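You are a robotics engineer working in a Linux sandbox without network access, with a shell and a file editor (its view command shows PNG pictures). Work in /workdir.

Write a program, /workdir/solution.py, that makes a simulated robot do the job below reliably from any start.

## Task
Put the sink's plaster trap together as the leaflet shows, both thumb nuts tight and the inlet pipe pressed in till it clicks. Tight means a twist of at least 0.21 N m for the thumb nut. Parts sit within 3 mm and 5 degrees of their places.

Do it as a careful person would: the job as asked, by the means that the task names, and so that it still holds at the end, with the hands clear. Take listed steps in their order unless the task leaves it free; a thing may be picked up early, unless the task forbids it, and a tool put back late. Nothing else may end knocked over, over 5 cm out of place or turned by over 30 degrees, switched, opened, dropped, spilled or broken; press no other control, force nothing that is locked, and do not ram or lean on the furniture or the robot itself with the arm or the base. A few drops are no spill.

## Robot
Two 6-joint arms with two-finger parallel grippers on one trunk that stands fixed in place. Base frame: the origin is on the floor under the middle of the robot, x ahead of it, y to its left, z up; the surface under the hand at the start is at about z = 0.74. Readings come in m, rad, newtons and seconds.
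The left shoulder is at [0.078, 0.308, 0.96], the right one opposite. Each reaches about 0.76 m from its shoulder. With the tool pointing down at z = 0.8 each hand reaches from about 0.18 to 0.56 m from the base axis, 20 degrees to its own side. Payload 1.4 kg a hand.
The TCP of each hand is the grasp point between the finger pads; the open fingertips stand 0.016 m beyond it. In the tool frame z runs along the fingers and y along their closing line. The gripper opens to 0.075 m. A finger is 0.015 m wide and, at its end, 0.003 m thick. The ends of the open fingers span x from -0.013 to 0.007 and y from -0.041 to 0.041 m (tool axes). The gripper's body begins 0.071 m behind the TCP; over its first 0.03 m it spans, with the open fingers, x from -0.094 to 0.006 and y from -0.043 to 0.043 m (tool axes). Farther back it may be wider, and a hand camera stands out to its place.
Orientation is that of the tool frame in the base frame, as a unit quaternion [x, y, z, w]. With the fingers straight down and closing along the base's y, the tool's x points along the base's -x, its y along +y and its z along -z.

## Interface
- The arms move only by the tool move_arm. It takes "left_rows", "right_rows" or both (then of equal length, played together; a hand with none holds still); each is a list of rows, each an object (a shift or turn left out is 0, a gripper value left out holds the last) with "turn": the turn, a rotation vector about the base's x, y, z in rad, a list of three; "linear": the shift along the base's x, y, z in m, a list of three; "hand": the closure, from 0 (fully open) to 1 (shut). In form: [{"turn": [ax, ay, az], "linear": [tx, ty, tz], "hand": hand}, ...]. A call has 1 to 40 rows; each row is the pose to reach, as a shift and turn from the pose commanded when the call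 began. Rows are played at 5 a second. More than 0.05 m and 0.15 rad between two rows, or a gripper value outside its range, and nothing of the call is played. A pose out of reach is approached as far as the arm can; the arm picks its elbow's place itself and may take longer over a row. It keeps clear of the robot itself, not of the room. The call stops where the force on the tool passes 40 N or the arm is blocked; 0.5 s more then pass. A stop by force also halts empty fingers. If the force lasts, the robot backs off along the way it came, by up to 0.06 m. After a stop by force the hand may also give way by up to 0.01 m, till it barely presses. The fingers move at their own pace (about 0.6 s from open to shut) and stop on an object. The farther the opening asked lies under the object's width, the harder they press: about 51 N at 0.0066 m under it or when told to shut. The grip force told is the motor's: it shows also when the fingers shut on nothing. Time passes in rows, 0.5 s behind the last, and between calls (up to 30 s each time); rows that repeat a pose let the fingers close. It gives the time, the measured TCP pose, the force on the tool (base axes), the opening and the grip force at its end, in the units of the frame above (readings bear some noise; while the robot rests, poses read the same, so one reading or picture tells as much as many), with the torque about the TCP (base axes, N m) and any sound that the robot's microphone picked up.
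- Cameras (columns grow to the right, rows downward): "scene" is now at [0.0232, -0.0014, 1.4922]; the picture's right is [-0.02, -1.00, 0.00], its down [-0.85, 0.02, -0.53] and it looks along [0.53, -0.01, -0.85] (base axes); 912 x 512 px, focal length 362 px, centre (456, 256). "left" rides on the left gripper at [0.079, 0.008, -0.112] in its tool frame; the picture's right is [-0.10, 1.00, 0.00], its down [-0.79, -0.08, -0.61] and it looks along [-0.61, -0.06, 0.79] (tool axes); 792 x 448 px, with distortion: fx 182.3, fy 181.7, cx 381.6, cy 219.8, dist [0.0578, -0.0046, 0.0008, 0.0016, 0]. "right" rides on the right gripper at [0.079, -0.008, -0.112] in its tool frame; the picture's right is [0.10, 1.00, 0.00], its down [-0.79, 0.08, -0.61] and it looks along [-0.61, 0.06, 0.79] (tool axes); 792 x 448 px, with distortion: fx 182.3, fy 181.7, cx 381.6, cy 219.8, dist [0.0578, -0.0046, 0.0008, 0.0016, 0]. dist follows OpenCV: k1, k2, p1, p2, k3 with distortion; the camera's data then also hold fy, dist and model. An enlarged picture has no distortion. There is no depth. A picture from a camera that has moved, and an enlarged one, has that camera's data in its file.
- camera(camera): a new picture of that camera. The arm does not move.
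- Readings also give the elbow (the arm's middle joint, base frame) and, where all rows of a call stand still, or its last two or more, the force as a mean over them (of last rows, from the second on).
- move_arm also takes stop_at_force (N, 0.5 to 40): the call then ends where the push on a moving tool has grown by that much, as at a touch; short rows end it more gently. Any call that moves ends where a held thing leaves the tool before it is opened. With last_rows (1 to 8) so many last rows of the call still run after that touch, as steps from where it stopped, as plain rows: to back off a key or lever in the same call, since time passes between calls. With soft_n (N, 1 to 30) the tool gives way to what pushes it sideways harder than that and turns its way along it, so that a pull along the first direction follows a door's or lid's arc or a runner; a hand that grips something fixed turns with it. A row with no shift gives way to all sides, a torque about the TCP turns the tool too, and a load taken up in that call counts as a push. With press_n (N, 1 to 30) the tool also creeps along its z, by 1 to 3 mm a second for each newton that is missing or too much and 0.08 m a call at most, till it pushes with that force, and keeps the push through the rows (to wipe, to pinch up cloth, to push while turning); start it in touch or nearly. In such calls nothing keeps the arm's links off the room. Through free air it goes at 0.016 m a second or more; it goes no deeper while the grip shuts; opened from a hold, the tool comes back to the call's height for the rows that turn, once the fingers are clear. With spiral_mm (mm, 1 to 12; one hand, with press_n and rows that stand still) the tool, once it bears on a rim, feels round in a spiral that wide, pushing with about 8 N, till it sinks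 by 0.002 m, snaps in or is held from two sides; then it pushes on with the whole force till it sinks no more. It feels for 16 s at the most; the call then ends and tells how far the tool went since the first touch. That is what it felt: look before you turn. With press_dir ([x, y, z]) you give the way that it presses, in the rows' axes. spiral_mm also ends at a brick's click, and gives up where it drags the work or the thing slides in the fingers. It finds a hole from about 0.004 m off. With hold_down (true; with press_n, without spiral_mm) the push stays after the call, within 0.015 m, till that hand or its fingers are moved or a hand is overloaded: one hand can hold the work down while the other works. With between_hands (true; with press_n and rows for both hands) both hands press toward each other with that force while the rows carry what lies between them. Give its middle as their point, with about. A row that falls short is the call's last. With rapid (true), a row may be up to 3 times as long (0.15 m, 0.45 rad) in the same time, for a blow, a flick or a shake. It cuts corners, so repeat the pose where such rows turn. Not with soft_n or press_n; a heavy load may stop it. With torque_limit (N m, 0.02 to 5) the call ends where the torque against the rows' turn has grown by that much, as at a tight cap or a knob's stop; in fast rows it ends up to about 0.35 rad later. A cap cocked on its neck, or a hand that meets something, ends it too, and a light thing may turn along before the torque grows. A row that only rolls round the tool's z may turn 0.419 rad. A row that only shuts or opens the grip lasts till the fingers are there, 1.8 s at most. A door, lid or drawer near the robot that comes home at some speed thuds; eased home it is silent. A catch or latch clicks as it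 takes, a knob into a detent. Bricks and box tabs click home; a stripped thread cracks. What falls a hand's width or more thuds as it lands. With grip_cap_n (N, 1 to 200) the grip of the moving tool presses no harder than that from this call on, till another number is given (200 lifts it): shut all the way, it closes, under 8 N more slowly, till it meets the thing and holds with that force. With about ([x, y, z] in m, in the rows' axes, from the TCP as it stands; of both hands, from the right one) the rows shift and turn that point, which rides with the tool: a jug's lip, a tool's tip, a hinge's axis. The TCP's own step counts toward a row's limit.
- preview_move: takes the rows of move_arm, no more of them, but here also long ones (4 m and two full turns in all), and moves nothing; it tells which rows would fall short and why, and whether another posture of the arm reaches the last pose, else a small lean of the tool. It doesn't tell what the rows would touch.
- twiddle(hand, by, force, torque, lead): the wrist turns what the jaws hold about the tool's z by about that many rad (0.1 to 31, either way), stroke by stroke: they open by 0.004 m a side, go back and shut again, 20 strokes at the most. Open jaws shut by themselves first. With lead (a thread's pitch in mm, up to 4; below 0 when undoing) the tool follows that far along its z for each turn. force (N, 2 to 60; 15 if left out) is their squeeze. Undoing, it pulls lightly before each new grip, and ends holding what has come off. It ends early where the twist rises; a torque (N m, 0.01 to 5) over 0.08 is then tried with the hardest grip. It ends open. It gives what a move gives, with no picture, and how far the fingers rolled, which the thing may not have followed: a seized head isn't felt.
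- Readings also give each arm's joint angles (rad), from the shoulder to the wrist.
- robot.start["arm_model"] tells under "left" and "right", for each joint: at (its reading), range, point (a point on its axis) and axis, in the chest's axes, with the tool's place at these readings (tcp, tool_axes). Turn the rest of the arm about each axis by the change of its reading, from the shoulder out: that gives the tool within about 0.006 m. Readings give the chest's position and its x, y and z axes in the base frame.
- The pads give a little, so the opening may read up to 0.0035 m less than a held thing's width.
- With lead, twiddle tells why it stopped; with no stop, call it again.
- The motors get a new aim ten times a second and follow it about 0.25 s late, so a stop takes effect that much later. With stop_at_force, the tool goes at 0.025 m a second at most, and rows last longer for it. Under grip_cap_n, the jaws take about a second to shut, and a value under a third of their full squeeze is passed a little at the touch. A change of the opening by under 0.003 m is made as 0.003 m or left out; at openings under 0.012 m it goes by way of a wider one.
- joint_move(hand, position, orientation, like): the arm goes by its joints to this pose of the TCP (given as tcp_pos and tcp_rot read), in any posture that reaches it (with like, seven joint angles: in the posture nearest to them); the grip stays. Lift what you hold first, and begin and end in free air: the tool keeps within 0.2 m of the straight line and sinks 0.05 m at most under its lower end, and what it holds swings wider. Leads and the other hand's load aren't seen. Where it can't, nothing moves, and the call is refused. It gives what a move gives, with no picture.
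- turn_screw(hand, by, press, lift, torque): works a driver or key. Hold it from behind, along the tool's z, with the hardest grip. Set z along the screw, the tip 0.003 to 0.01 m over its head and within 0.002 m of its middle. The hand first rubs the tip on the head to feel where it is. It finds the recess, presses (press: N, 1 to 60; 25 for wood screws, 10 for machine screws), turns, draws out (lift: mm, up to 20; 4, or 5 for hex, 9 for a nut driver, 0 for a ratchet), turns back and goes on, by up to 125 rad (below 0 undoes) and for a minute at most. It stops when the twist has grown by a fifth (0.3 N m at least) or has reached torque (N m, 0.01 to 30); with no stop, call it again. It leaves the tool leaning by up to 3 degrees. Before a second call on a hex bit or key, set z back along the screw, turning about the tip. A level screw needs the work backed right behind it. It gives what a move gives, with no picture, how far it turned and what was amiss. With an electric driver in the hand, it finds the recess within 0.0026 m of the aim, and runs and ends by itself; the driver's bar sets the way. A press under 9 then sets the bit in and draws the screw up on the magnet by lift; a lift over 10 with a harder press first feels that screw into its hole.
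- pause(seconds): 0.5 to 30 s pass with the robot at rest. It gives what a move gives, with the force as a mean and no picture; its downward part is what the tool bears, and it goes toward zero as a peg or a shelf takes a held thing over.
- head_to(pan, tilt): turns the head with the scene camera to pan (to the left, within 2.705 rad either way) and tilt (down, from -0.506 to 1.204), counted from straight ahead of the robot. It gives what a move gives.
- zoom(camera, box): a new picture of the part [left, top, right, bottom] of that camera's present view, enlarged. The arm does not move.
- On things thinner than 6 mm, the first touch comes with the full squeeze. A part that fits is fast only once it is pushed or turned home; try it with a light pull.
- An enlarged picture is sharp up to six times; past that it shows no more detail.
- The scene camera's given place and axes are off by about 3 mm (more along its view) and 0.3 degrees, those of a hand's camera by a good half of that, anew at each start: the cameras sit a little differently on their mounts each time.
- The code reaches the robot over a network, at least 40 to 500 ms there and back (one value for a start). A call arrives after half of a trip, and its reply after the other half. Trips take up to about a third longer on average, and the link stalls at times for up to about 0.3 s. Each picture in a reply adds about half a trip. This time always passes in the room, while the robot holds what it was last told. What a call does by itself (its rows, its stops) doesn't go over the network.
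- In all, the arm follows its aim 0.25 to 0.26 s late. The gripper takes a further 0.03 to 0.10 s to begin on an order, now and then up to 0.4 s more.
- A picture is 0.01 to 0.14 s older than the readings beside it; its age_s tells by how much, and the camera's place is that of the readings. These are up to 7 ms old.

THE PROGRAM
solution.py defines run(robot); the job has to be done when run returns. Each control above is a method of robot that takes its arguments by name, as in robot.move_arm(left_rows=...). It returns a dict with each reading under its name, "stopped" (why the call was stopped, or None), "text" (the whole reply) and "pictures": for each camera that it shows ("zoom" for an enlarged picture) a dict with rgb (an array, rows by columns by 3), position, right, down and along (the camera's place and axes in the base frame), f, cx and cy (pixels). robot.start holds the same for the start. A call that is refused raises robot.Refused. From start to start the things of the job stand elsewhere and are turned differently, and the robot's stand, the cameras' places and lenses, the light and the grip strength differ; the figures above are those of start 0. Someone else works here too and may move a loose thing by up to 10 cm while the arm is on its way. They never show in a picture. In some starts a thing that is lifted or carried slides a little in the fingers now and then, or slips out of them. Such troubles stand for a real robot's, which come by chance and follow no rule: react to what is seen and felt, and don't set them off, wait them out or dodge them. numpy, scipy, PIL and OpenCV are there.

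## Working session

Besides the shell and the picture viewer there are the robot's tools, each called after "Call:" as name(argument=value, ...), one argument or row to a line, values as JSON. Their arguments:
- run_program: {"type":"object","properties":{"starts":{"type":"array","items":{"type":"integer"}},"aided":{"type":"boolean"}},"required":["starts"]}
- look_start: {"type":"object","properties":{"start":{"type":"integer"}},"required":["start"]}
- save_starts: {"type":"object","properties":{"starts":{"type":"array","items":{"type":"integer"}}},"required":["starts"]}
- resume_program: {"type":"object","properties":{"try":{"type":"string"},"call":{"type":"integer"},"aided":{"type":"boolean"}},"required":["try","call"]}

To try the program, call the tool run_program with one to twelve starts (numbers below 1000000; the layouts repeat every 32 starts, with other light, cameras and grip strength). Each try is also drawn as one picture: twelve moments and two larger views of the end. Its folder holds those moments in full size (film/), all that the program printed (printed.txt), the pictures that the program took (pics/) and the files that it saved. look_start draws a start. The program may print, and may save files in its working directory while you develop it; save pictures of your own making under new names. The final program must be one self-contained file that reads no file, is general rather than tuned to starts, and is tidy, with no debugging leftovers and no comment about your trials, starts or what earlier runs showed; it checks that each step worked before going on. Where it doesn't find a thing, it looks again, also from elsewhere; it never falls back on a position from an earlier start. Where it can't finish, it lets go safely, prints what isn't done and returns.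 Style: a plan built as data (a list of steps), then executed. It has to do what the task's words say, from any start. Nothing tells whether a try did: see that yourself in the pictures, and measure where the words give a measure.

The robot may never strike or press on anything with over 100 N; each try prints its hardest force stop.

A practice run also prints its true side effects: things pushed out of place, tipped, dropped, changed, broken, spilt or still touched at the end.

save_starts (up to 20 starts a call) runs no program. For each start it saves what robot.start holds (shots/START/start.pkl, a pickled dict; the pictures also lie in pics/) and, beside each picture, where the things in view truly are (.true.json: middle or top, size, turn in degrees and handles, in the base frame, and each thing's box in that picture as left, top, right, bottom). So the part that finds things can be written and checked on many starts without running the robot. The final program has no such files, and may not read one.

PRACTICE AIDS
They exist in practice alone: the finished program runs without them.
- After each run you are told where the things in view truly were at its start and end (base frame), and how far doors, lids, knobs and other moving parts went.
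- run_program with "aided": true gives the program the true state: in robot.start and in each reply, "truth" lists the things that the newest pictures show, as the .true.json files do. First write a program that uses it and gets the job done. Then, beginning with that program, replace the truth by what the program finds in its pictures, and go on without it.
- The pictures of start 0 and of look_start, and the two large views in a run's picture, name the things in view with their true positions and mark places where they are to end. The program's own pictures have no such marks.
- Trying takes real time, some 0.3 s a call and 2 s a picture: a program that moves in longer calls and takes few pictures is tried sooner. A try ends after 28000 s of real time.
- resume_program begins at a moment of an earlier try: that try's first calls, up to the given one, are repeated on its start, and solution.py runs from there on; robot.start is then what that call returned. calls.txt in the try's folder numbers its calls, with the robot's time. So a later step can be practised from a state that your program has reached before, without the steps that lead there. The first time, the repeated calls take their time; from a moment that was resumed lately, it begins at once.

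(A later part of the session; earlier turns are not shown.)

```bash
cd /workdir; cat src/e_arm.py src/f_world.py
```

```text
# ---------------------------------------------------------------- arms

FULL_OPENING = 0.075
STIFFNESS = np.array([80.0, 80.0, 80.0, 10.0, 10.0, 10.0])
FRICTION = np.array([0.18, 0.75, 0.55, 0.3, 0.28, 0.33]) * DEG
SHAKE = np.array([0.5, 1.5, -1.2, 0.8, 0.6, 0.7]) * DEG
PLAY = np.full(6, 0.2 * DEG)
STRETCHED = 55 * DEG
PARK = np.array([-0.9, -0.2, 1.75, 1.42, np.pi / 2, 0.0])


def tucked(q):
    """The parking posture, turned to where the arm points at q."""
    return np.r_[q[0], PARK[1:]]


class Arm:
    """One arm. Joint angles are true ones: the readings plus the offsets that the cameras found."""

    def __init__(self, world, side):
        self.world, self.side, self.belief = world, side, world.belief
        self.belief.forget(side + " base", spread((13, 11, 4), (0.02, 0.02, 0.3)))
        self.belief.forget(side + " joints", np.array([0.8, 1, 1.3, 2.8, 2.5, 2.5]) * DEG)
        self.belief.forget(side + " play", PLAY)
        self.belief.forget(side + " camera", spread((1.7, 1.7, 3), 0.25))
        self.read_joints = np.zeros(6)
        self.read(world.robot.start)
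        self.lead = np.stack([np.zeros(6), FRICTION], 1)
        self.lead_covariance = np.tile(np.diag([0.1, 0.04]) * DEG ** 2, (6, 1, 1))
        self.resume()
        self.held = None

    def read(self, reply):
        self.reported = pose(reply[self.side + "_tcp_pos"],
                             Rotation.from_quat(reply[self.side + "_tcp_rot"]).as_rotvec())
        self.opening = reply[self.side + "_grip_width"]
        joints = inverse(self.side, self.reported)[0]
        moved = np.linalg.norm(joints - self.read_joints)
        if moved > 0.006:
            self.belief.forget(self.side + " play", PLAY, 0.9 * np.exp(-moved / 0.5))
        self.read_joints = joints

    def offsets(self):
        return self.belief[self.side + " joints"] + self.belief[self.side + " play"]

    def joints(self):
        return self.read_joints + self.offsets()

    def base(self):
        return twist(self.belief[self.side + " base"])

    def links(self, q):
        return self.base() @ links(self.side, q)

    def pose(self):
        return self.links(self.joints())[3]

    def target(self):
        """The tool's pose that was last aimed at."""
        return self.links(self.aim + self.offsets())[3]

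    def roll(self):
        """The last joint's angle in degrees, clockwise as seen from behind the tool."""
        return self.joints()[5] / DEG * (1 if self.side == "right" else -1)

    def blocks(self):
        return [f"{self.side} {block}" for block in ("base", "joints", "play")]

    def reach(self, T):
        """Joint angles for tool poses, the reach to spare and the room left to the joints' ends."""
        q, spare = inverse(self.side, inv(self.base()) @ T)
        read = q - self.offsets()
        return q, spare, np.minimum(read - JOINT_MIN, JOINT_MAX - read).min(-1)

    def solve(self, T):
        q, spare, room = self.reach(T)
        if spare < 1 * MM or room < 0.01:
            raise Trouble(f"the {self.side} arm does not reach the place")
        return q

    def resume(self):
        """Go on from where the arm is, after the robot has changed its own command."""
        self.commanded, self.aim = self.reported, self.read_joints
        self.heading, self.trim = np.zeros(6), np.zeros(3)
        self.lead[:, 0] = 0
        self.lead_covariance[:, 0, 0] += (0.5 * DEG) ** 2

    def play(self, poses, opening=None, **options):
        """Send poses, as the robot reads them, in as many rows and calls as they need."""
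        rows = [self.commanded]
        for T in poses:
            last = rows[-1]
            count = int(max(np.divide(gap(last, T), (0.045, 0.14)))) + 1
            rows += [between(last, T, (k + 1) / count) for k in range(count)]
        hand = {} if opening is None else {"hand": float(np.clip(1 - opening / FULL_OPENING, 0, 1))}
        for first in range(1, len(rows), 40):
            batch, start = rows[first:first + 40], self.commanded
            turns = Rotation.from_matrix(np.array(batch)[:, :3, :3] @ start[:3, :3].T).as_rotvec()
            reply = self.world.call("move_arm", **options, **{self.side + "_rows": [
                {"linear": (T - start)[:3, 3].tolist(), "turn": turn.tolist(), **hand}
                for T, turn in zip(batch, turns)]})
            self.commanded = batch[-1]
            if "out of reach" in reply["text"]:
                reply["stopped"] = reply["stopped"] or "out of reach"
            if reply["stopped"]:
                self.resume()
                break
        return reply

    def grip(self, opening, **options):
        return self.play([self.commanded], opening, **options)

    def command(self, aim, heading):
        q = aim + self.lead[:, 0] + self.lead[:, 1] * heading
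        return shifted(forward(self.side, np.clip(q, JOINT_MIN + 0.015, JOINT_MAX - 0.015)), self.trim)

    def error(self):
        return (self.target() - self.pose())[:3, 3]

    def take_up(self, axes=1.0):
        """Make up, from now on, for what the tool has missed its aim by."""
        self.trim += axes * np.clip(self.error(), -0.01, 0.01)

    def behind(self):
        return inverse(self.side, self.commanded)[0] - self.read_joints

    def learn_lead(self, joints):
        """Correct the sag and the friction of some joints from how far they stayed behind."""
        behind = self.behind()
        for j in np.flatnonzero(joints):
            h = np.array([1, self.heading[j]])
            P = self.lead_covariance[j] + np.diag([0.08, 0.04]) ** 2 * DEG ** 2
            gain = P @ h / (h @ P @ h + (0.2 * DEG) ** 2)
            self.lead[j] += gain * np.clip(behind[j] - h @ self.lead[j], -DEG, DEG)
            self.lead_covariance[j] = P - np.outer(gain, h @ P)
        self.lead[:, 0] = np.clip(self.lead[:, 0], -2.5 * DEG, 2.5 * DEG)
        self.lead[:, 1] = np.clip(self.lead[:, 1], 0.4 * FRICTION, 2 * FRICTION)

    def follow(self, path, free=True, strains=0.0, **options):
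        """Pass through joint angles, one a row, leading each joint by what friction holds it back."""
        poses, before, path = [], self.read_joints, np.array(path) - self.offsets()
        for aim, strained in zip(path, path + strains):
            self.heading = np.clip(self.heading + (aim - self.aim) / (0.15 * DEG), -1, 1)
            self.aim = aim
            poses.append(self.command(strained, self.heading))
        reply = self.play(poses, **options)
        if free:
            if reply["stopped"] or np.linalg.norm(self.error()) > 0.03:
                raise Trouble(f"the {self.side} arm was held up on its way")
            if self.aim[2] > STRETCHED:
                self.learn_lead((np.abs(self.heading) == 1) & (np.abs(self.aim - before) > DEG))
        return reply

    def go(self, waypoints, **options):
        """Move through joint angles, easing into each of them."""
        path, self.trim = [self.aim + self.offsets()], np.zeros(3)
        for q in waypoints:
            start = path[-1]
            travel = np.divide(gap(forward(self.side, start), forward(self.side, q)), (0.04, 0.13))
            path += [start + (q - start) * share for share in eased(max(*travel, np.abs(q - start).max() / 0.13))]
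        return self.follow(path[1:], **options)

    def slide(self, T, pace=0.015, **options):
        """Move the tool in a straight line to T, by at most pace a row."""
        start = self.target()
        shares = eased(max(np.divide(gap(start, T), (pace, 5 * pace))))
        return self.follow([self.solve(between(start, T, share)) for share in shares], **options)

    def strain(self, q, point):
        """How far the joints give for each newton with which the tool bears down on a point."""
        T, moved = self.links(q)[3], self.links(q + 1e-6 * np.eye(6))[3]
        return (point[2] - apply(moved @ inv(T), point)[:, 2]) / 1e-6 / STIFFNESS

    def bear(self, poses, forces, point):
        """Pass through poses while bearing straight down on a point with the given forces."""
        path = [self.solve(T) for T in poses]
        strains = np.array([self.strain(q, point) for q in path]) * np.reshape(forces, (-1, 1))
        return self.follow(path, False, strains)

    def shake(self, poses, strength):
        """Pass through poses with the joints shaken to and fro, so that friction cannot hold them off.
        The shaking dies down at the last pose."""
        rows = []
        for k, share in enumerate(np.r_[np.ones(len(poses)), np.linspace(0.9, 0, 10)]):
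            self.aim = self.solve(poses[min(k, len(poses) - 1)]) - self.offsets()
            rows.append(self.command(self.aim + SHAKE * strength * share * (-1) ** k, 0))
        self.heading = np.zeros(6)
        return self.play(rows)

    def settle(self, T, tolerance):
        """Slide to a pose and, if friction or sag keep the tool off it, shake it there."""
        self.slide(T, free=False)
        for attempt in range(3):
            if np.linalg.norm(self.error()) < tolerance:
                break
            self.take_up(attempt > 0)
            self.shake([T] * 2, 1)

    def roll_torque(self, reply):
        """The torque against a clockwise roll: the mean of its reading and of what the last joint's lag tells."""
        lag = abs(self.behind()[5] - self.lead[5, 0]) - FRICTION[5]
        return (reply[self.side + "_torque"][2] + STIFFNESS[5] * lag) / 2


def eased(steps):
    """Shares of a move that begins and ends slowly, and is no faster than one of so many even steps."""
    share = np.linspace(0, 1, int(1.5 * steps) + 3)[1:]
    return share ** 2 * (3 - 2 * share)
# ---------------------------------------------------------------- the room

WORK_AREA = ((0.17, -0.45), (0.85, 0.45))
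MIDDLE = on_table(0.45, 0)
SEEN, FOUND = 0.25, 0.33


def turned(rest, step, upto=360):
    return [spin(Z, angle * DEG) @ rest for angle in np.arange(0, upto, step)]


def lying(shape, tilt):
    """The pose of a shape that lies over the table's origin, with its z tilted that far towards x."""
    T = spin(Y, tilt)
    T = shifted(T, -apply(T, shape.middle) * (1, 1, 0))
    return shifted(T, -Z * apply(T, shape.cloud(MM * 2))[:, 2].min())


def loose(shift, turn, tilt=0):
    """Deviations of a thing on the table that may be off by so many mm and degrees."""
    return spread((shift, shift, 0.2 + tilt), (0.1 + tilt, 0.1 + tilt, turn))


def gripped(shift, turn):
    """Deviations of a thing between the pads, which leave it free only in their plane."""
    return spread((shift, 0.5, shift), (1, turn, 1))


class World:
    """The robot, and all that its cameras have told about itself and the things before it.

    Places are those that the scene camera sees, once it has been levelled on the table.
    """

    def __init__(self, robot):
        self.robot, self.belief = robot, Belief()
        self.belief.forget("scene camera", spread((0, 0, 6), (0.35, 0.35, 0)))
        self.arms = {side: Arm(self, side) for side in SIDES}
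        self.lenses = {name: {**picture, "rgb": None, "size": np.array(picture["rgb"].shape[1::-1])}
                       for name, picture in robot.start["pictures"].items()}
        self.mounts = {name: View(name, picture).reported for name, picture in robot.start["pictures"].items()}
        for side, arm in self.arms.items():
            self.mounts[side] = inv(arm.reported) @ self.mounts[side]
        self.parts, self.sounds = [], []
        self.table, self.clutter = None, np.zeros((0, 3))

        upright = np.eye(4)
        self.tank = self.add("tank", tank_shape(), turned(upright, 5))
        self.lid = self.add("lid", lid_shape(), turned(upright, 5))
        self.weirs = [self.add(colour + " weir", weir_shape(colour), turned(pose(Z * RACK_FLOOR * MM), 6, 180), 2.5 * DEG)
                      for colour in SLOTS]
        self.basket = self.add("basket", basket_shape(), [upright] + turned(lying(basket_shape(), 87 * DEG), 12))
        self.nuts = [self.add(name, nut_shape(), [upright]) for name in ("first nut", "second nut")]
        self.pipe = self.add("pipe", pipe_shape(), [upright, lying(pipe_shape(), np.pi)]
                             + turned(lying(pipe_shape(), 83 * DEG), 12))
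        self.loose_parts = list(self.parts)
        self.rack = self.add("rack", rack_shape(), [])
        self.leaflet = self.add("leaflet", leaflet_shape(), [])

    def add(self, name, shape, rests, sway=0.0):
        self.parts.append(Part(self.belief, name, shape, np.array(rests), sway))
        return self.parts[-1]

    def known(self, but=()):
        return [part for part in self.parts if part.known() and part not in but]

    def call(self, name, **arguments):
        reply = getattr(self.robot, name)(**arguments)
        self.sounds += re.findall("[a-z]+", str(reply.get("heard") or ""))
        if "t" in reply:
            for arm in self.arms.values():
                arm.read(reply)
        return reply

    # ---- pictures

    def camera_pose(self, camera, reported):
        error = twist(self.belief[camera + " camera"])
        if camera in self.arms:
            arm = self.arms[camera]
            return arm.pose() @ inv(arm.reported) @ reported @ error
        return MIDDLE @ error @ inv(MIDDLE) @ reported

    def turn_head(self, pan, tilt):
        self.call("head_to", pan=pan, tilt=tilt)
        self.mounts["scene"] = self.wide_view().reported

    def wide_view(self):
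        return View("scene", self.call("camera", camera="scene")["pictures"]["scene"])

    def picture(self, camera, points, margin=0.012):
        """An enlarged picture of the points and a margin round them, taken at rest."""
        lens, mount = self.lenses[camera], self.mounts[camera]
        expected = self.arms[camera].reported @ mount if camera in self.arms else mount
        p = apply(inv(self.camera_pose(camera, expected)), points)
        rays = np.clip(p[:, :2] / np.maximum(p[:, 2:], 0.03), -2, 2)
        rays *= 1 + lens.get("dist", [0])[0] * (rays ** 2).sum(1, keepdims=True)
        pixels = np.clip(rays * lens["f"] + (lens["cx"], lens["cy"]), 0, lens["size"])
        extent = np.ptp(pixels, axis=0) + 2 * margin * lens["f"] / max(p[:, 2].mean(), 0.05)
        half = lens["size"] / 2 * np.clip((extent / lens["size"]).max(), 1 / 6, 0.8)
        middle = np.clip((pixels.min(0) + pixels.max(0)) / 2, half, lens["size"] - half)
        box = np.r_[middle - half, middle + half].round(1).tolist()
        view = View(camera, self.call("zoom", camera=camera, box=box)["pictures"]["zoom"])
        if gap(view.reported, expected)[0] > 3.5 * MM:
            self.call("pause", seconds=3)
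            view = View(camera, self.call("zoom", camera=camera, box=box)["pictures"]["zoom"])
        return view

    def hider(self, view, but=()):
        """A test of which points, given in the camera's frame, lie behind known things or the arms."""
        solids = [(part.shape, part.pose()) for part in self.known(but)]
        for side, arm in self.arms.items():
            *frames, tool = arm.links(arm.joints())
            solids.append((hand_shape(round(arm.opening / MM), side != view.camera), tool))
            solids += [] if side == view.camera else zip(LINK_SHAPES, frames)
        camera = self.camera_pose(view.camera, view.reported)
        solids = [(shape, inv(T) @ camera) for shape, T in solids]
        return lambda points: np.any([shape.hides(apply(T, points), T[:3, 3]) for shape, T in solids], 0)

    def prediction(self, view, part):
        """The part's pose before the camera as a function of the belief, and the blocks it depends on."""
        names = [view.camera + " camera"] + part.blocks()
        names += self.arms[view.camera].blocks() if view.camera in self.arms else []
        return lambda: inv(self.camera_pose(view.camera, view.reported)) @ part.pose(), list(dict.fromkeys(names))

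    def fit(self, view, part):
        predict, names = self.prediction(view, part)
        covariance = 1.5 * self.belief.uncertainty(predict, names) + np.diag(spread(0.3, 0.15) ** 2)
        return fit_edges(view, part.shape, predict(), covariance, self.hider(view, [part]))

    def excuses(self, part):
        """Ways in which a part may have moved unseen: what has moved and how far, the support below which
        that is tried, and by how much it has to better it."""
        root = part.root()
        if part.parent in self.arms.values():
            return [(part, gripped(4, 6), 0.5, 0.06), (part, gripped(10, 15), FOUND, 0.15)]
        ways = [] if part is root else [(part, spread((1, 1, 8), 4), 0.5, 0.12)]
        if root in self.loose_parts and part in (root, self.face(root)):
            ways += [(root, loose(5, 4), 0.5, 0.06), (root, loose(12, 10), FOUND, 0.15), (root, loose(8, 6, 7), 0.4, 0.18)]
        return ways

    def best_fit(self, view, part):
        """Fit a part where it is thought to be and, if that is not borne out well, with more freedom."""
        fit, before = self.fit(view, part), self.belief.covariance
        if fit is None or fit.shown < (0.06 if fit.support > 0.45 else 0.2):
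            return None
        kept = before
        for moved, deviations, enough, gain in self.excuses(part):
            if fit.support < enough:
                self.belief.covariance = before.copy()
                moved.loosen(deviations)
                wider = self.fit(view, part)
                if wider and wider.shown > 0.2 and wider.support > max(SEEN, fit.support) + gain:
                    fit, kept = wider, self.belief.covariance
        self.belief.covariance = kept
        return fit

    def measure(self, view, part):
        """Learn from the part's edges in a picture. True if it shows, False if not, None if its place is hidden."""
        fit = self.best_fit(view, part)
        if fit and fit.support > SEEN:
            self.belief.learn(*self.prediction(view, part), fit)
        return fit and bool(fit.support > SEEN)

    def look(self, camera, parts, margin=0.012):
        """Measure parts in one picture of them; tells of each whether it shows."""
        view = self.picture(camera, np.vstack([apply(part.pose(), part.shape.cloud(0.02)) for part in parts]), margin)
        return [self.measure(view, part) for part in parts]

    # ---- finding things

    def overview(self):
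        (near, right), (far, left) = WORK_AREA
        return self.picture("scene", np.array(list(product((near, far), (right, left), (TABLE,)))))

    def explained(self, view, part, T):
        """Whether known things stand where the part would be at T, or would hide it."""
        marks = apply(inv(self.camera_pose(view.camera, view.reported)) @ T, np.vstack(list(part.shape.marks.values())))
        foot = apply(T, part.shape.middle) * (1, 1, 0) + Z * (TABLE + MM)
        others = [(other.shape, inv(other.pose())) for other in self.known([self.rack])]
        return self.hider(view)(marks).mean() > 0.85 or any(
            shape.hides(apply(back, [foot]), apply(back, foot + Z))[0] for shape, back in others)

    def face(self, part):
        """What shows of a part: of the closed tank, that is the lid."""
        return self.lid if self.lid.parent is part else part

    def adopt(self, view, part, T, fit):
        """Take a part to be where a fit has shown it."""
        up = (self.camera_pose(view.camera, view.reported) @ fit.C)[2, :3]
        part.put(T, loose(30, 20, 15 * (np.linalg.norm(up - T[2, :3]) > 3 * (DEG + part.sway))))
        self.belief.learn(*self.prediction(view, self.face(part)), fit)

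    def find(self, search, part):
        """Try the likeliest poses in close pictures and keep the best, if any bears out."""
        part.lose()
        face, best = self.face(part), None
        offset = np.eye(4) if face is part else face.relative()
        candidates = [(score, T) for score, T in search.candidates(face.shape, part.rests @ offset, 40)
                      if not self.explained(search.view, face, T)][:8]
        for score, T in candidates:
            if best and (score < 0.7 * candidates[0][0] or (best[2].support > 0.48 and part.shape.symmetry > 1)):
                break
            part.put(T @ inv(offset), loose(search.cell / MM, 4))
            view = self.picture(search.view.camera, apply(T, face.shape.cloud(0.02)), 0.02)
            fit = self.best_fit(view, face)
            if fit and fit.shown > 0.25 and fit.support > (best[2].support if best else FOUND):
                best = view, part.pose(), fit
        part.lose()
        if best:
            self.adopt(best[0], part, *best[1:])

    def search(self, view, region=WORK_AREA, cell=3 * MM):
        return Search(view, self.camera_pose(view.camera, view.reported), region, cell)

    def find_fixtures(self, wide_view):
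        """The rack is where the weirs stand in it, and the leaflet stands behind the tank."""
        weirs = [weir for weir in self.weirs if weir.known()]
        T = on_table(*np.mean([weir.middle() for weir in weirs], 0)[:2], yaw_of(weirs[0].pose()))
        self.rack.put(T, loose(3, 1))
        view = self.picture("scene", apply(T, self.rack.shape.cloud(0.02)), 0.05)
        fit = self.fit(view, self.rack)
        if fit and fit.support > SEEN:
            self.adopt(view, self.rack, T, fit)
        behind = apply(self.tank.pose(), Y * 0.16)[:2]
        self.leaflet.rests = np.array([spin(Z, yaw_of(self.tank.pose()) + turn * DEG) @ spin(X, -LEAFLET_LEAN)
                                       for turn in range(-27, 28, 3)])
        self.find(self.search(wide_view, (behind - 0.135, behind + 0.135), 6 * MM), self.leaflet)

    def locate(self, view, parts):
        """Check loose parts in a picture, and search it for those that are not where they were."""
        for part in parts:
            if part.known():
                part.loosen()
        missing = [part for part in parts if not part.known() or self.measure(view, self.face(part)) is False]
        for part in missing:
            part.lose()
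        search = missing and self.search(view)
        for part in missing:
            self.find(search, part)

    def find_table(self, view):
        """The table top: a rectangle square to the rack, grown from round the parts till it meets an edge."""
        frame = on_table(0, 0, yaw_of(self.rack.pose()))
        feet = apply(inv(frame), np.vstack([apply(part.pose(), part.shape.cloud(0.02)) for part in self.known()]))
        feet = feet[feet[:, 2] < 0.02, :2]
        bounds = np.array([feet.min(0), feet.max(0)])
        image, C = view.balanced(), inv(self.camera_pose(view.camera, view.reported)) @ frame
        grown = bounds.copy()
        for end, axis in product((0, 1), repeat=2):
            out = bounds[end, axis] + np.arange(-0.014, 0.3, 0.002) * (2 * end - 1)
            points = np.zeros((len(out), 120, 3))
            points[..., axis], points[..., 1 - axis] = out[:, None], np.linspace(*bounds[:, 1 - axis], 120)
            pixels = view.pixels(C, points).astype(np.float32)
            colours = cv2.remap(image, pixels, None, cv2.INTER_LINEAR, borderMode=cv2.BORDER_REPLICATE)
            step = np.percentile(np.abs(colours[3:] - colours[:-3]).max(2), 40, axis=1)
            unseen = view.shows(pixels[3:]).mean(1) < 0.5
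            grown[end, axis] = out[np.append((step > 0.03) | unseen, True).argmax()]
        self.table = frame, grown

    def on_top(self, points, margin=0.0):
        frame, (low, high) = self.table
        p = apply(inv(frame), points)[..., :2]
        return ((p > low + margin) & (p < high - margin)).all(-1)

    def find_clutter(self, view):
        """Spots of the table on which the picture shows something that is not a known part."""
        grid = np.stack(np.meshgrid(*(np.arange(low, high, 4 * MM) for low, high in zip(*WORK_AREA)),
                                    TABLE, indexing="ij"), -1)[:, :, 0]
        image = view.balanced()
        odd = (np.ptp(image, axis=2) > 0.2) | (image.max(2) < 0.35) | (view.slopes()[0] > 0.8)
        C = inv(self.camera_pose(view.camera, view.reported))
        odd = cv2.remap(cv2.blur(odd.astype(np.float32), (4, 4)), view.pixels(C, grid).astype(np.float32),
                        None, cv2.INTER_LINEAR) > 0.5
        odd &= self.on_top(grid, 0.012)
        near = ndimage.binary_dilation(odd, iterations=3)
        known = np.zeros_like(odd)
        known[near] = self.hider(view)(apply(C, grid[near]))
        self.clutter = grid[ndimage.binary_opening(odd & ~ndimage.binary_dilation(known, iterations=3), np.ones((2, 2)))]

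    def take_stock(self):
        """With the arms out of the way, bring the places of all loose things up to date."""
        view = self.overview()
        self.locate(view, [part for part in self.loose_parts if part.parent is None])
        self.find_clutter(view)
```

```bash
cd /workdir; cat src/g_plan.py
```

```text
# ---------------------------------------------------------------- ways to hold the parts

PAD = np.array([-2, 0, 8]) * MM
RELEASE_PLAY, APPROACH = 9 * MM, 45 * MM


def hold_at(point, heading, lean):
    """The tool with its pads at a point (mm): pointing down, leaned towards x, then turned about z."""
    return pose(np.array(point) * MM) @ spin(Z, heading * DEG) @ spin(Y, np.pi - lean * DEG) @ pose(-PAD)


@dataclass
class Grasp:
    """Tool poses in the part's frame: where the fingers shut, and where they then hold it. They come
    with so much play, and askew by so many degrees."""
    take: np.ndarray
    hold: np.ndarray
    play: float
    skew: float
    cost: float


def grasp(point, heading, lean, cost=0.0, skew=0):
    hold = hold_at(point, heading, lean)
    return Grasp(hold @ pose(PAD) @ spin(X, skew * DEG) @ pose(-PAD), hold, 0.04 if abs(skew) > 10 else 0.022,
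                 abs(skew), cost + min((lean / 50) ** 2, 1) + (skew / 15) ** 2)


@dataclass
class Handling:
    """The grasps of a part, its width in them, its lift off the table and the poses it is set down in."""
    grasps: list
    width: float
    lift: float
    stands: list = field(default_factory=list)

    def each(self, name):
        return np.array([getattr(grasp, name) for grasp in self.grasps])


def weir_handling(colour):
    """By the middle of the top edge, or, from afar, by a corner and askew."""
    top = WEIR_HEIGHTS[colour]
    return Handling([grasp((0, 0, top - 9), 90, lean) for lean in range(-40, 41, 10)]
                    + [grasp((0, -40, top - depth), 90, lean, 5 - depth / 3, skew) for depth, lean, skew
                       in product((6, 9), (40, 48, 54, 59, 63, 66), range(-45, 46, 3))], 5 * MM, 0.1)


def handlings():
    upright = [np.eye(4)]
    nut = Handling([grasp((0, 0, 11.5), 0, lean) for lean in (-30, -15, 0, 15, 25, 32, 38, 44, 50)],
                   28 * MM, 0.045, upright)
    return {
        **{colour + " weir": weir_handling(colour) for colour in SLOTS},
        "tank": Handling([grasp((0, y, 79), heading, lean) for y, heading, lean
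                          in product((-68, 68), (90, 270), range(-50, 51, 10))], 29 * MM, 0.045),
        "lid": Handling([grasp((x, 0, 17), heading, lean, (x / 40) ** 2) for x, heading, lean
                         in product((-12, 2, 18, 33), (0, 180), range(-45, 46, 15))],
                        14.5 * MM, 0.05, turned(np.eye(4), 30)),
        "basket": Handling([grasp((0, 0, 68), 0, lean) for lean in range(-100, 101, 10)], 48 * MM, 0.07,
                           upright * 4 + turned(lying(basket_shape(), 87 * DEG), 30)),
        "first nut": nut,
        "second nut": nut,
        "pipe": Handling([grasp((0, 0, 52), 0, lean) for lean in range(-100, 101, 10)], 42 * MM, 0.06,
                         upright * 4 + turned(lying(pipe_shape(), 83 * DEG), 30)),
    }


# ---------------------------------------------------------------- obstacles and reach

def shortage(value, least, ample):
    """A cost that grows from 0 to 1 as a value falls from ample to least, and is infinite below."""
    share = np.maximum(ample - value, 0) / (ample - least)
    return np.where(share > 1, np.inf, share ** 2)


def reach_cost(arm, tools, rise):
    """How hard it is for the arm to be at the tool poses and that far above them."""
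    costs = []
    for height in (0, rise):
        _, spare, room = arm.reach(shifted(tools, Z * height))
        costs.append(2 * shortage(spare, 3 * MM, 0.035) + 2 * shortage(room, 0.08, 0.35))
    radius = np.linalg.norm(tools[..., :2, 3] - arm.links(PARK)[0, :2, 3], axis=-1)
    return np.maximum(*costs) + 0.3 * radius


def surface(part, T=None, coarse=False):
    """Points on a part where it is, or at the given poses."""
    step = 2.5 * part.shape.step if coarse else 0.6 * part.shape.step
    return apply(part.pose() if T is None else T, part.shape.cloud(step))


class Terrain:
    """The heights of the things on the table, each widened by a few margins."""

    CELL, CORNER, CELLS = 2 * MM, np.array([-0.1, -0.8]), np.array([560, 800])
    MARGINS = np.array([2, 6, 12, 24]) * MM

    def __init__(self, *clouds):
        points = np.vstack(clouds)
        heights = np.zeros(self.CELLS, np.float32)
        np.maximum.at(heights.ravel(), self.index(points), points[:, 2])
        discs = [cv2.getStructuringElement(cv2.MORPH_ELLIPSE, (size, size))
                 for size in 2 * np.rint(self.MARGINS / self.CELL).astype(int) + 1]
        self.levels = [cv2.dilate(heights, disc).ravel() + np.float32(0.7 * margin)
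                       for disc, margin in zip(discs, self.MARGINS)]

    def index(self, points):
        row, column = (np.clip((points[..., k] - self.CORNER[k]) / self.CELL, 0, self.CELLS[k] - 1).astype(np.int32)
                       for k in (0, 1))
        return row * self.CELLS[1] + column

    def cost(self, poses, points, prices, above_table=-1.0):
        """For a cloud at each of the poses, the price of the widest margin that it keeps (or of none)."""
        kept = []
        for batch in np.array_split(poses.astype(np.float32), len(poses) // 500 + 1):
            p = np.swapaxes(batch[:, :3, :3] @ points.T.astype(np.float32) + batch[:, :3, 3:], 1, 2)
            cells, z = self.index(p), p[..., 2]
            kept.append(sum((z > level[cells]).all(1) for level in self.levels) * (z.min(1) > TABLE + above_table))
        return np.array(prices, float)[np.concatenate(kept)]

    def hand_cost(self, tools, opening):
        opening = round(opening / MM)
        cost = self.cost(tools, finger_points(opening), (np.inf, 1.5, 0.3, 0, 0), 0.5 * MM)
        free = np.isfinite(cost)
        lowest = apply(tools[free], palm_points(opening))[..., 2].min(1, initial=np.inf)
        cost[free] += (self.cost(tools[free], palm_points(opening), (np.inf, np.inf, 2.5, 0.6, 0))
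                       + 2 * shortage(lowest - TABLE, 0, 0.018))
        return cost

    def arm_cost(self, arm, q, opening):
        *frames, tools = arm.links(q)
        cost = self.hand_cost(tools, opening)
        for shape, poses in zip(LINK_SHAPES[1:], frames[1:]):
            free = np.isfinite(cost)
            cost[free] += self.cost(poses[free], shape.cloud(0.036), (np.inf, np.inf, np.inf, 1, 0))
        return cost

    def grasp_cost(self, arm, tools, opening, rise):
        """The cost of reach and of tight spots for an array of tool poses."""
        cost = reach_cost(arm, tools, rise)
        free = np.isfinite(cost)
        cost[free] += self.arm_cost(arm, arm.reach(tools[free])[0], opening)
        return cost


# ---------------------------------------------------------------- routes

HOP_COST, DRAG_COST = 3.0, 3.0


@dataclass(eq=False)
class Step:
    """A part, its seat in the tank's frame and the skill that fastens it. Steps with one number may go in
    any order. Heights count from the seat: the part comes down from hover, meets its guides at mouth
    and is well in them at inside. It may be let go at any of the drops."""
    number: int
    name: str
    part: Part
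    seat: np.ndarray
    hover: float
    mouth: float
    inside: float
    fasten: str = "lower"
    most_lean: float = 50 * DEG
    drops: tuple = (0.0,)

    def off(self):
        """How far the part, which is on the tank, is beside its seat, above it and turned from it."""
        T = self.part.relative()
        shift = apply(T, self.part.shape.middle) - apply(self.seat, self.part.shape.middle)
        return np.hypot(*shift[:2]), shift[2], self.part.shape.turn_between(self.seat, T)

    def entered(self):
        if not isinstance(self.part.parent, Part):
            return False
        aside, above, turn = self.off()
        return aside < 4 * MM and above < self.inside and turn < 5 * DEG


@dataclass
class Hop:
    """One carry. Its goal is on the table or, with a step, in the tank's frame."""
    arm: Arm
    part: Part
    grasp: Grasp
    goal: np.ndarray
    step: Step = None


def variants(part, poses):
    """The poses with each of the turns that make no difference to the part."""
    count = part.shape.symmetry
    return poses[..., None, :, :] @ spin(Z, np.arange(count) * 2 * np.pi / count)


class Planner:
    """Chooses arms, grasps, resting places and paths."""

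    def __init__(self, world):
        self.world, self.arms, self.tank = world, list(world.arms.values()), world.tank
        self.handlings = handlings()
        self.failures = []

    def terrain(self, but=()):
        held = [arm.held for arm in self.arms]
        return Terrain(self.world.clutter + Z * 0.04, *map(surface, self.world.known([*but, *held])))

    def table(self, terrain, part, poses, taking, rise):
        """Costs by arm, pose, grasp and variant of taking the part at, or bringing it to, the poses."""
        handling = self.handlings[part.name]
        tools = variants(part, poses)[:, None] @ handling.each("take" if taking else "hold")[:, None]
        plays = handling.each("play") if taking else np.full(len(handling.grasps), RELEASE_PLAY)
        costs = np.empty((2, *tools.shape[:3]))
        for play in set(plays):
            costs[:, :, plays == play] = [terrain.grasp_cost(arm, tools[:, plays == play], handling.width + play, rise)
                                          for arm in self.arms]
        return costs + taking * handling.each("cost")[:, None]

    def take_costs(self, part, without=()):
        """By arm, grasp and variant, for the part where it is. A full hand can only keep what it has."""
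        handling = self.handlings[part.name]
        costs = self.table(self.terrain(without), part, part.steadied()[None], True, APPROACH)[:, 0]
        for hop in self.failures:
            if hop.part is part:
                unlike = np.array([np.hypot(gap(grasp.hold, hop.grasp.hold)[1] / DEG, grasp.skew - hop.grasp.skew)
                                   for grasp in handling.grasps])
                costs[self.arms.index(hop.arm)] += 0.3 + np.exp(-(unlike[:, None] / 12) ** 2)
        costs[[bool(arm.held) or part.parent in self.arms for arm in self.arms]] = np.inf
        if part.parent in self.arms:
            unlike = np.abs(handling.each("hold") @ part.relative() - np.eye(4)).sum((1, 2))
            costs[self.arms.index(part.parent), unlike.argmin()] = 0
        return costs

    def easiest_first(self, steps):
        """Sort the steps that are due by how well their parts can be taken."""
        due = [step for step in steps if step.number == steps[0].number]
        steps[:len(due)] = sorted(due, key=lambda step: self.take_costs(step.part).min() if step.part.known() else np.inf)

    def movable(self, steps):
        return [step for step in steps if step.part.known() and step.part.parent is None
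                and self.handlings[step.part.name].stands and np.isfinite(self.take_costs(step.part)).any()]

    def seat_costs(self, step, places):
        """By arm, place of the tank, grasp and variant; also the poses of the variants in the tank's frame."""
        handling, tank = self.handlings[step.part.name], self.tank.pose()
        drops = np.repeat(step.drops, step.part.shape.symmetry)
        seats = shifted(np.tile(variants(step.part, step.seat), (len(step.drops), 1, 1)), drops[:, None] * Z)
        holds, which = np.unique(handling.each("hold").round(9), axis=0, return_inverse=True)
        tools = seats @ holds[:, None]
        own = self.terrain([part for part in self.world.parts if part.root() is not self.tank or part is step.part])
        base = own.hand_cost((tank @ tools).reshape(-1, 4, 4), handling.width + RELEASE_PLAY).reshape(tools.shape[:2])
        base += drops / 0.02
        base[tilt_of(tools @ spin(Y, np.pi)) > step.most_lean + DEG] = np.inf
        free = np.isfinite(base)
        rise = (step.hover - np.broadcast_to(drops, base.shape)[free])[:, None]
        rolls = (-90, 0, 90) if step.fasten == "screw" else (0,)
        costs = np.full((2, len(places), *base.shape), np.inf)
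        for arm, cost in zip(self.arms, costs):
            cost[:, free] = base[free] + np.max(
                [reach_cost(arm, places[:, None] @ tools[free] @ spin(Z, roll * DEG), rise) for roll in rolls], 0)
        return costs[:, :, which.ravel()], seats

    def spots(self, terrain, part):
        """Poses in which the part can be set down clear of everything, and their costs."""
        grid = product(np.arange(0.21, 0.62, 0.025), np.arange(-0.315, 0.32, 0.035), self.handlings[part.name].stands)
        poses = np.array([shifted(T, (x, y, TABLE)) for x, y, T in grid]).reshape(-1, 4, 4)
        cloud = surface(part, np.eye(4), coarse=True)
        cost = terrain.cost(poses, cloud, (np.inf, np.inf, np.inf, 1, 0))
        cost[~self.world.on_top(apply(poses, np.clip(cloud, -0.07, 0.07) * (1, 0.7, 1)), 0.012).all(1)] = np.inf
        for hop in self.failures:
            if not hop.step:
                cost += 3 * (np.linalg.norm((poses - hop.goal)[:, :3, 3], axis=1) < 0.07)
        free = np.random.default_rng(0).permutation(np.flatnonzero(np.isfinite(cost)))[:500]
        return poses[free], cost[free]

    def route(self, step, place=None, swept=None):
        """The first hop of the cheapest chain of carries that seats the part. With a place for the tank
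        and the points that it sweeps on its way there, the part waits clear of those."""
        part, handling = step.part, self.handlings[step.part.name]
        terrain, take = self.terrain(but=[part]), self.take_costs(part)
        seat, seats = self.seat_costs(step, (self.tank.pose() if place is None else place)[None])
        seat = seat[:, 0]
        if place is None:
            tools = self.tank.pose() @ seats @ handling.each("hold")[:, None]
            for arm, cost in zip(self.arms, seat):
                free = np.isfinite(cost)
                cost[free] += terrain.arm_cost(arm, arm.reach(tools[free])[0], handling.width + RELEASE_PLAY) / 2
        chains = [] if swept is not None else [(seat, seats, step)]
        if handling.stands and not step.entered() and (not chains or (take.min(2) + seat.min(2)).min() > HOP_COST):
            spots, spot_costs = self.spots(terrain, part)
            give = self.table(terrain, part, spots, False, handling.lift) + spot_costs[:, None, None]
            again = give.min(3) + handling.each("cost") + HOP_COST
            to_go = seat.min(2)
            extra = 0 if swept is None else Terrain(swept).cost(
                spots, surface(part, np.eye(4), coarse=True), (np.inf, np.inf, np.inf, 3, 0))
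            for _ in range(2 * bool(len(spots))):
                resting = (again + to_go[:, None]).min((0, 2)) + extra
                onward = (give + resting[:, None, None]).swapaxes(1, 2).reshape(*to_go.shape, -1)
                chains.append((onward, variants(part, spots).reshape(-1, 4, 4), None))
                to_go, extra = onward.min(2), 0
        totals = np.array([take.min(2) + costs.min(2) for costs, _, _ in chains])
        if not np.isfinite(totals).any():
            raise Trouble(f"there is no way to bring the {part.name} to its place")
        chain, a, g = np.unravel_index(totals.argmin(), totals.shape)
        (costs, goals, seating), chosen = chains[chain], handling.grasps[g]
        chosen = replace(chosen, take=variants(part, np.eye(4))[take[a, g].argmin()] @ chosen.take)
        return Hop(self.arms[a], part, chosen, goals[costs[a, g].argmin()], seating)

    def step_costs(self, step, places):
        """What a step would cost with the tank at each of the places."""
        take = self.take_costs(step.part).min(2) if step.part.known() else np.inf
        if not np.isfinite(take).any():
            take = np.full((2, 1), HOP_COST)
        if self.handlings[step.part.name].stands:
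            take = np.minimum(take, take.min() + HOP_COST + self.handlings[step.part.name].each("cost"))
        return (self.seat_costs(step, places)[0].min(3) + take[:, None]).min((0, 2))

    def drag(self, steps, clear_of=None):
        """A hop that brings the tank to where the steps are easiest, or one that clears its way there;
        None if it is best left where it is. It may have to end clear of some points."""
        world, here = self.world, self.tank.pose()
        if clear_of is None and self.step_costs(steps[0], here[None])[0] < HOP_COST:
            return None
        grid = product(np.arange(0.28, 0.58, 0.025), np.arange(-0.24, 0.25, 0.03), np.arange(-60, 61, 15) * DEG)
        places = np.array([here] + [on_table(x, y, yaw_of(here) + turn) for x, y, turn in grid])
        cloud = surface(self.tank, np.eye(4), coarse=True)
        places = places[world.on_top(apply(places, cloud[cloud[:, 2] < MM]), 0.012).all(1)
                        | (np.arange(len(places)) == 0)]
        ways = np.array([[between(here, T, share) for share in (0.2, 0.4, 0.6, 0.8, 1)] for T in places])
        movable = self.movable(steps)
        fixed = self.terrain([step.part for step in movable] + [part for part in world.parts if part.root() is self.tank])
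        cost = fixed.cost(ways.reshape(-1, 4, 4), cloud, (np.inf, np.inf, 3, 1, 0)).reshape(-1, 5).max(1)
        cost[0] = 0
        places, ways, cost = (a[np.isfinite(cost)] for a in (places, ways, cost))
        pull = self.table(fixed, self.tank, places, False, 0.045)[..., 0] + self.take_costs(self.tank)[:, None, :, 0]
        blocked = np.array([Terrain(surface(step.part)).cost(ways.reshape(-1, 4, 4), cloud, (1, 1, 1, 0, 0))
                            .reshape(-1, 5).max(1) for step in movable]).reshape(-1, len(places))
        cost += DRAG_COST + pull.min((0, 2)) + HOP_COST * blocked.sum(0)
        cost[0] = 0
        if clear_of is not None:
            cost += Terrain(clear_of).cost(places, cloud, (np.inf, np.inf, np.inf, 1, 0))
        free = np.isfinite(cost)
        cost[free] += self.step_costs(steps[0], places[free])
        free = np.isfinite(cost)
        for step in steps[1:]:
            later = np.minimum(self.step_costs(step, places[free]), 100)
            cost[free] += np.minimum(later, later.min(initial=100) + 2 * DRAG_COST)
        best = cost.argmin()
        if best == 0:
            return None
        if blocked[:, best].any():
            swept = np.vstack([surface(self.tank, between(here, places[best], share)) for share in np.linspace(0, 1, 9)])
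            return self.route(movable[blocked[:, best].argmax()], places[best], swept)
        a, g = np.unravel_index(pull[:, best].argmin(), pull[:, best].shape)
        return Hop(self.arms[a], self.tank, self.handlings["tank"].grasps[g], places[best])

    def make_room(self, steps):
        """A hop that takes away what keeps the hands from the first step's part; None if nothing does."""
        part = steps[0].part
        now = self.take_costs(part)
        if now.min() < HOP_COST or part.parent:
            return None
        movable = self.movable(steps[1:])
        without = [step.part for step in movable]
        costs = self.take_costs(part, without)
        if tank_in_way := not np.isfinite(costs).any():
            costs = self.take_costs(part, without + [other for other in self.world.parts if other.root() is self.tank])
        a, g, variant = np.unravel_index(costs.argmin(), costs.shape)
        if not costs.min() + HOP_COST < now[a].min():
            return None
        tool = variants(part, part.steadied())[variant] @ self.handlings[part.name].grasps[g].take
        hand = apply(tool, hand_shape(70, True).cloud(5 * MM))
        hand = hand[hand[:, 2] < TABLE + 0.12]
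        if tank_in_way:
            return self.drag(steps, hand)
        nearest = min(movable, key=lambda step: distance.cdist(surface(step.part, coarse=True), hand).min())
        return self.route(nearest, self.tank.pose(), hand)

    def next_hop(self, steps):
        return self.make_room(steps) or self.drag(steps) or self.route(steps[0])

    def path(self, arm, goal, opening):
        """Joint angles to pass through to get to the goal with a wide berth."""
        terrain, start = self.terrain(), arm.joints()

        def detours(q):
            above, spare, room = arm.reach(np.array([shifted(arm.links(q)[3], Z * up) for up in (0.05, 0.12)]))
            raised = list(above[(spare > 3 * MM) & (room > 0.03)])
            return [[]] + [[via] for via in raised] + [
                before + [tucked(q)] for before in [[]] + [[via] for via in raised]]

        def leg_cost(a, b):
            length = gap(forward(arm.side, a), forward(arm.side, b))[0] + 0.15 * np.abs(b - a).max()
            q = np.linspace(a, b, int(length / 0.012) + 2)
            tools, width = arm.links(q)[3], round(opening / MM)
            clouds = [finger_points(width)] + ([surface(arm.held, arm.held.relative(), True)] if arm.held else [])
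            tight = terrain.arm_cost(arm, q, opening) + sum(
                terrain.cost(tools, cloud, (np.inf, 8, 3, 0.5, 0), 0.01) for cloud in clouds)
            return length * (1 + 4 * np.minimum(tight, 1000).mean()) + 0.05, np.isfinite(tight[1:]).all()

        best, legs = (np.inf, None), {}
        for out, back in product(detours(start), detours(goal)):
            points = [start, *out, *back[::-1], goal]
                key = a.tobytes() + b.tobytes()
                legs[key] = legs.get(key) or leg_cost(a, b)
            costs, free = zip(*(legs[a.tobytes() + b.tobytes()] for a, b in zip(points, points[1:])))
            if all(free) and sum(costs) < best[0]:
                best = sum(costs), points[1:]
        if best[1] is None:
            raise Trouble(f"the {arm.side} arm finds no free way")
        return best[1]


def assembly(world):
    """The plan: the steps of the leaflet, in its order."""
    def at(x=0, y=0, z=0):
        return pose(np.array([x, y, z]) * MM)

    lid_top = RIM + LID_THICKNESS
    return [
        *(Step(1, f"slide the {weir.name} into its slots", weir, at(x=slot, z=FLOOR), 0.105, 0.08, 0.07,
               most_lean=70 * DEG, drops=(0, 0.015, 0.03, 0.045)) for weir, slot in zip(world.weirs, SLOTS.values())),
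        Step(2, "stand the basket in its ring", world.basket, at(x=INLET_X, z=FLOOR), 0.105, 0.0094, 0.003),
        Step(3, "put the lid on", world.lid, at(z=RIM), 0.045, 0.02, 0.01),
        *(Step(4, f"tighten the {nut.name}", nut, at(y=y, z=lid_top), 0.045, 0.016, 0.009, "screw", 0)
          for nut, y in zip(world.nuts, (-STUD_Y, STUD_Y))),
        Step(5, "press the inlet pipe in", world.pipe, at(x=INLET_X, z=lid_top + 1), 0.045, 0.015, 0.006,
             "press", 20 * DEG),
    ]
```

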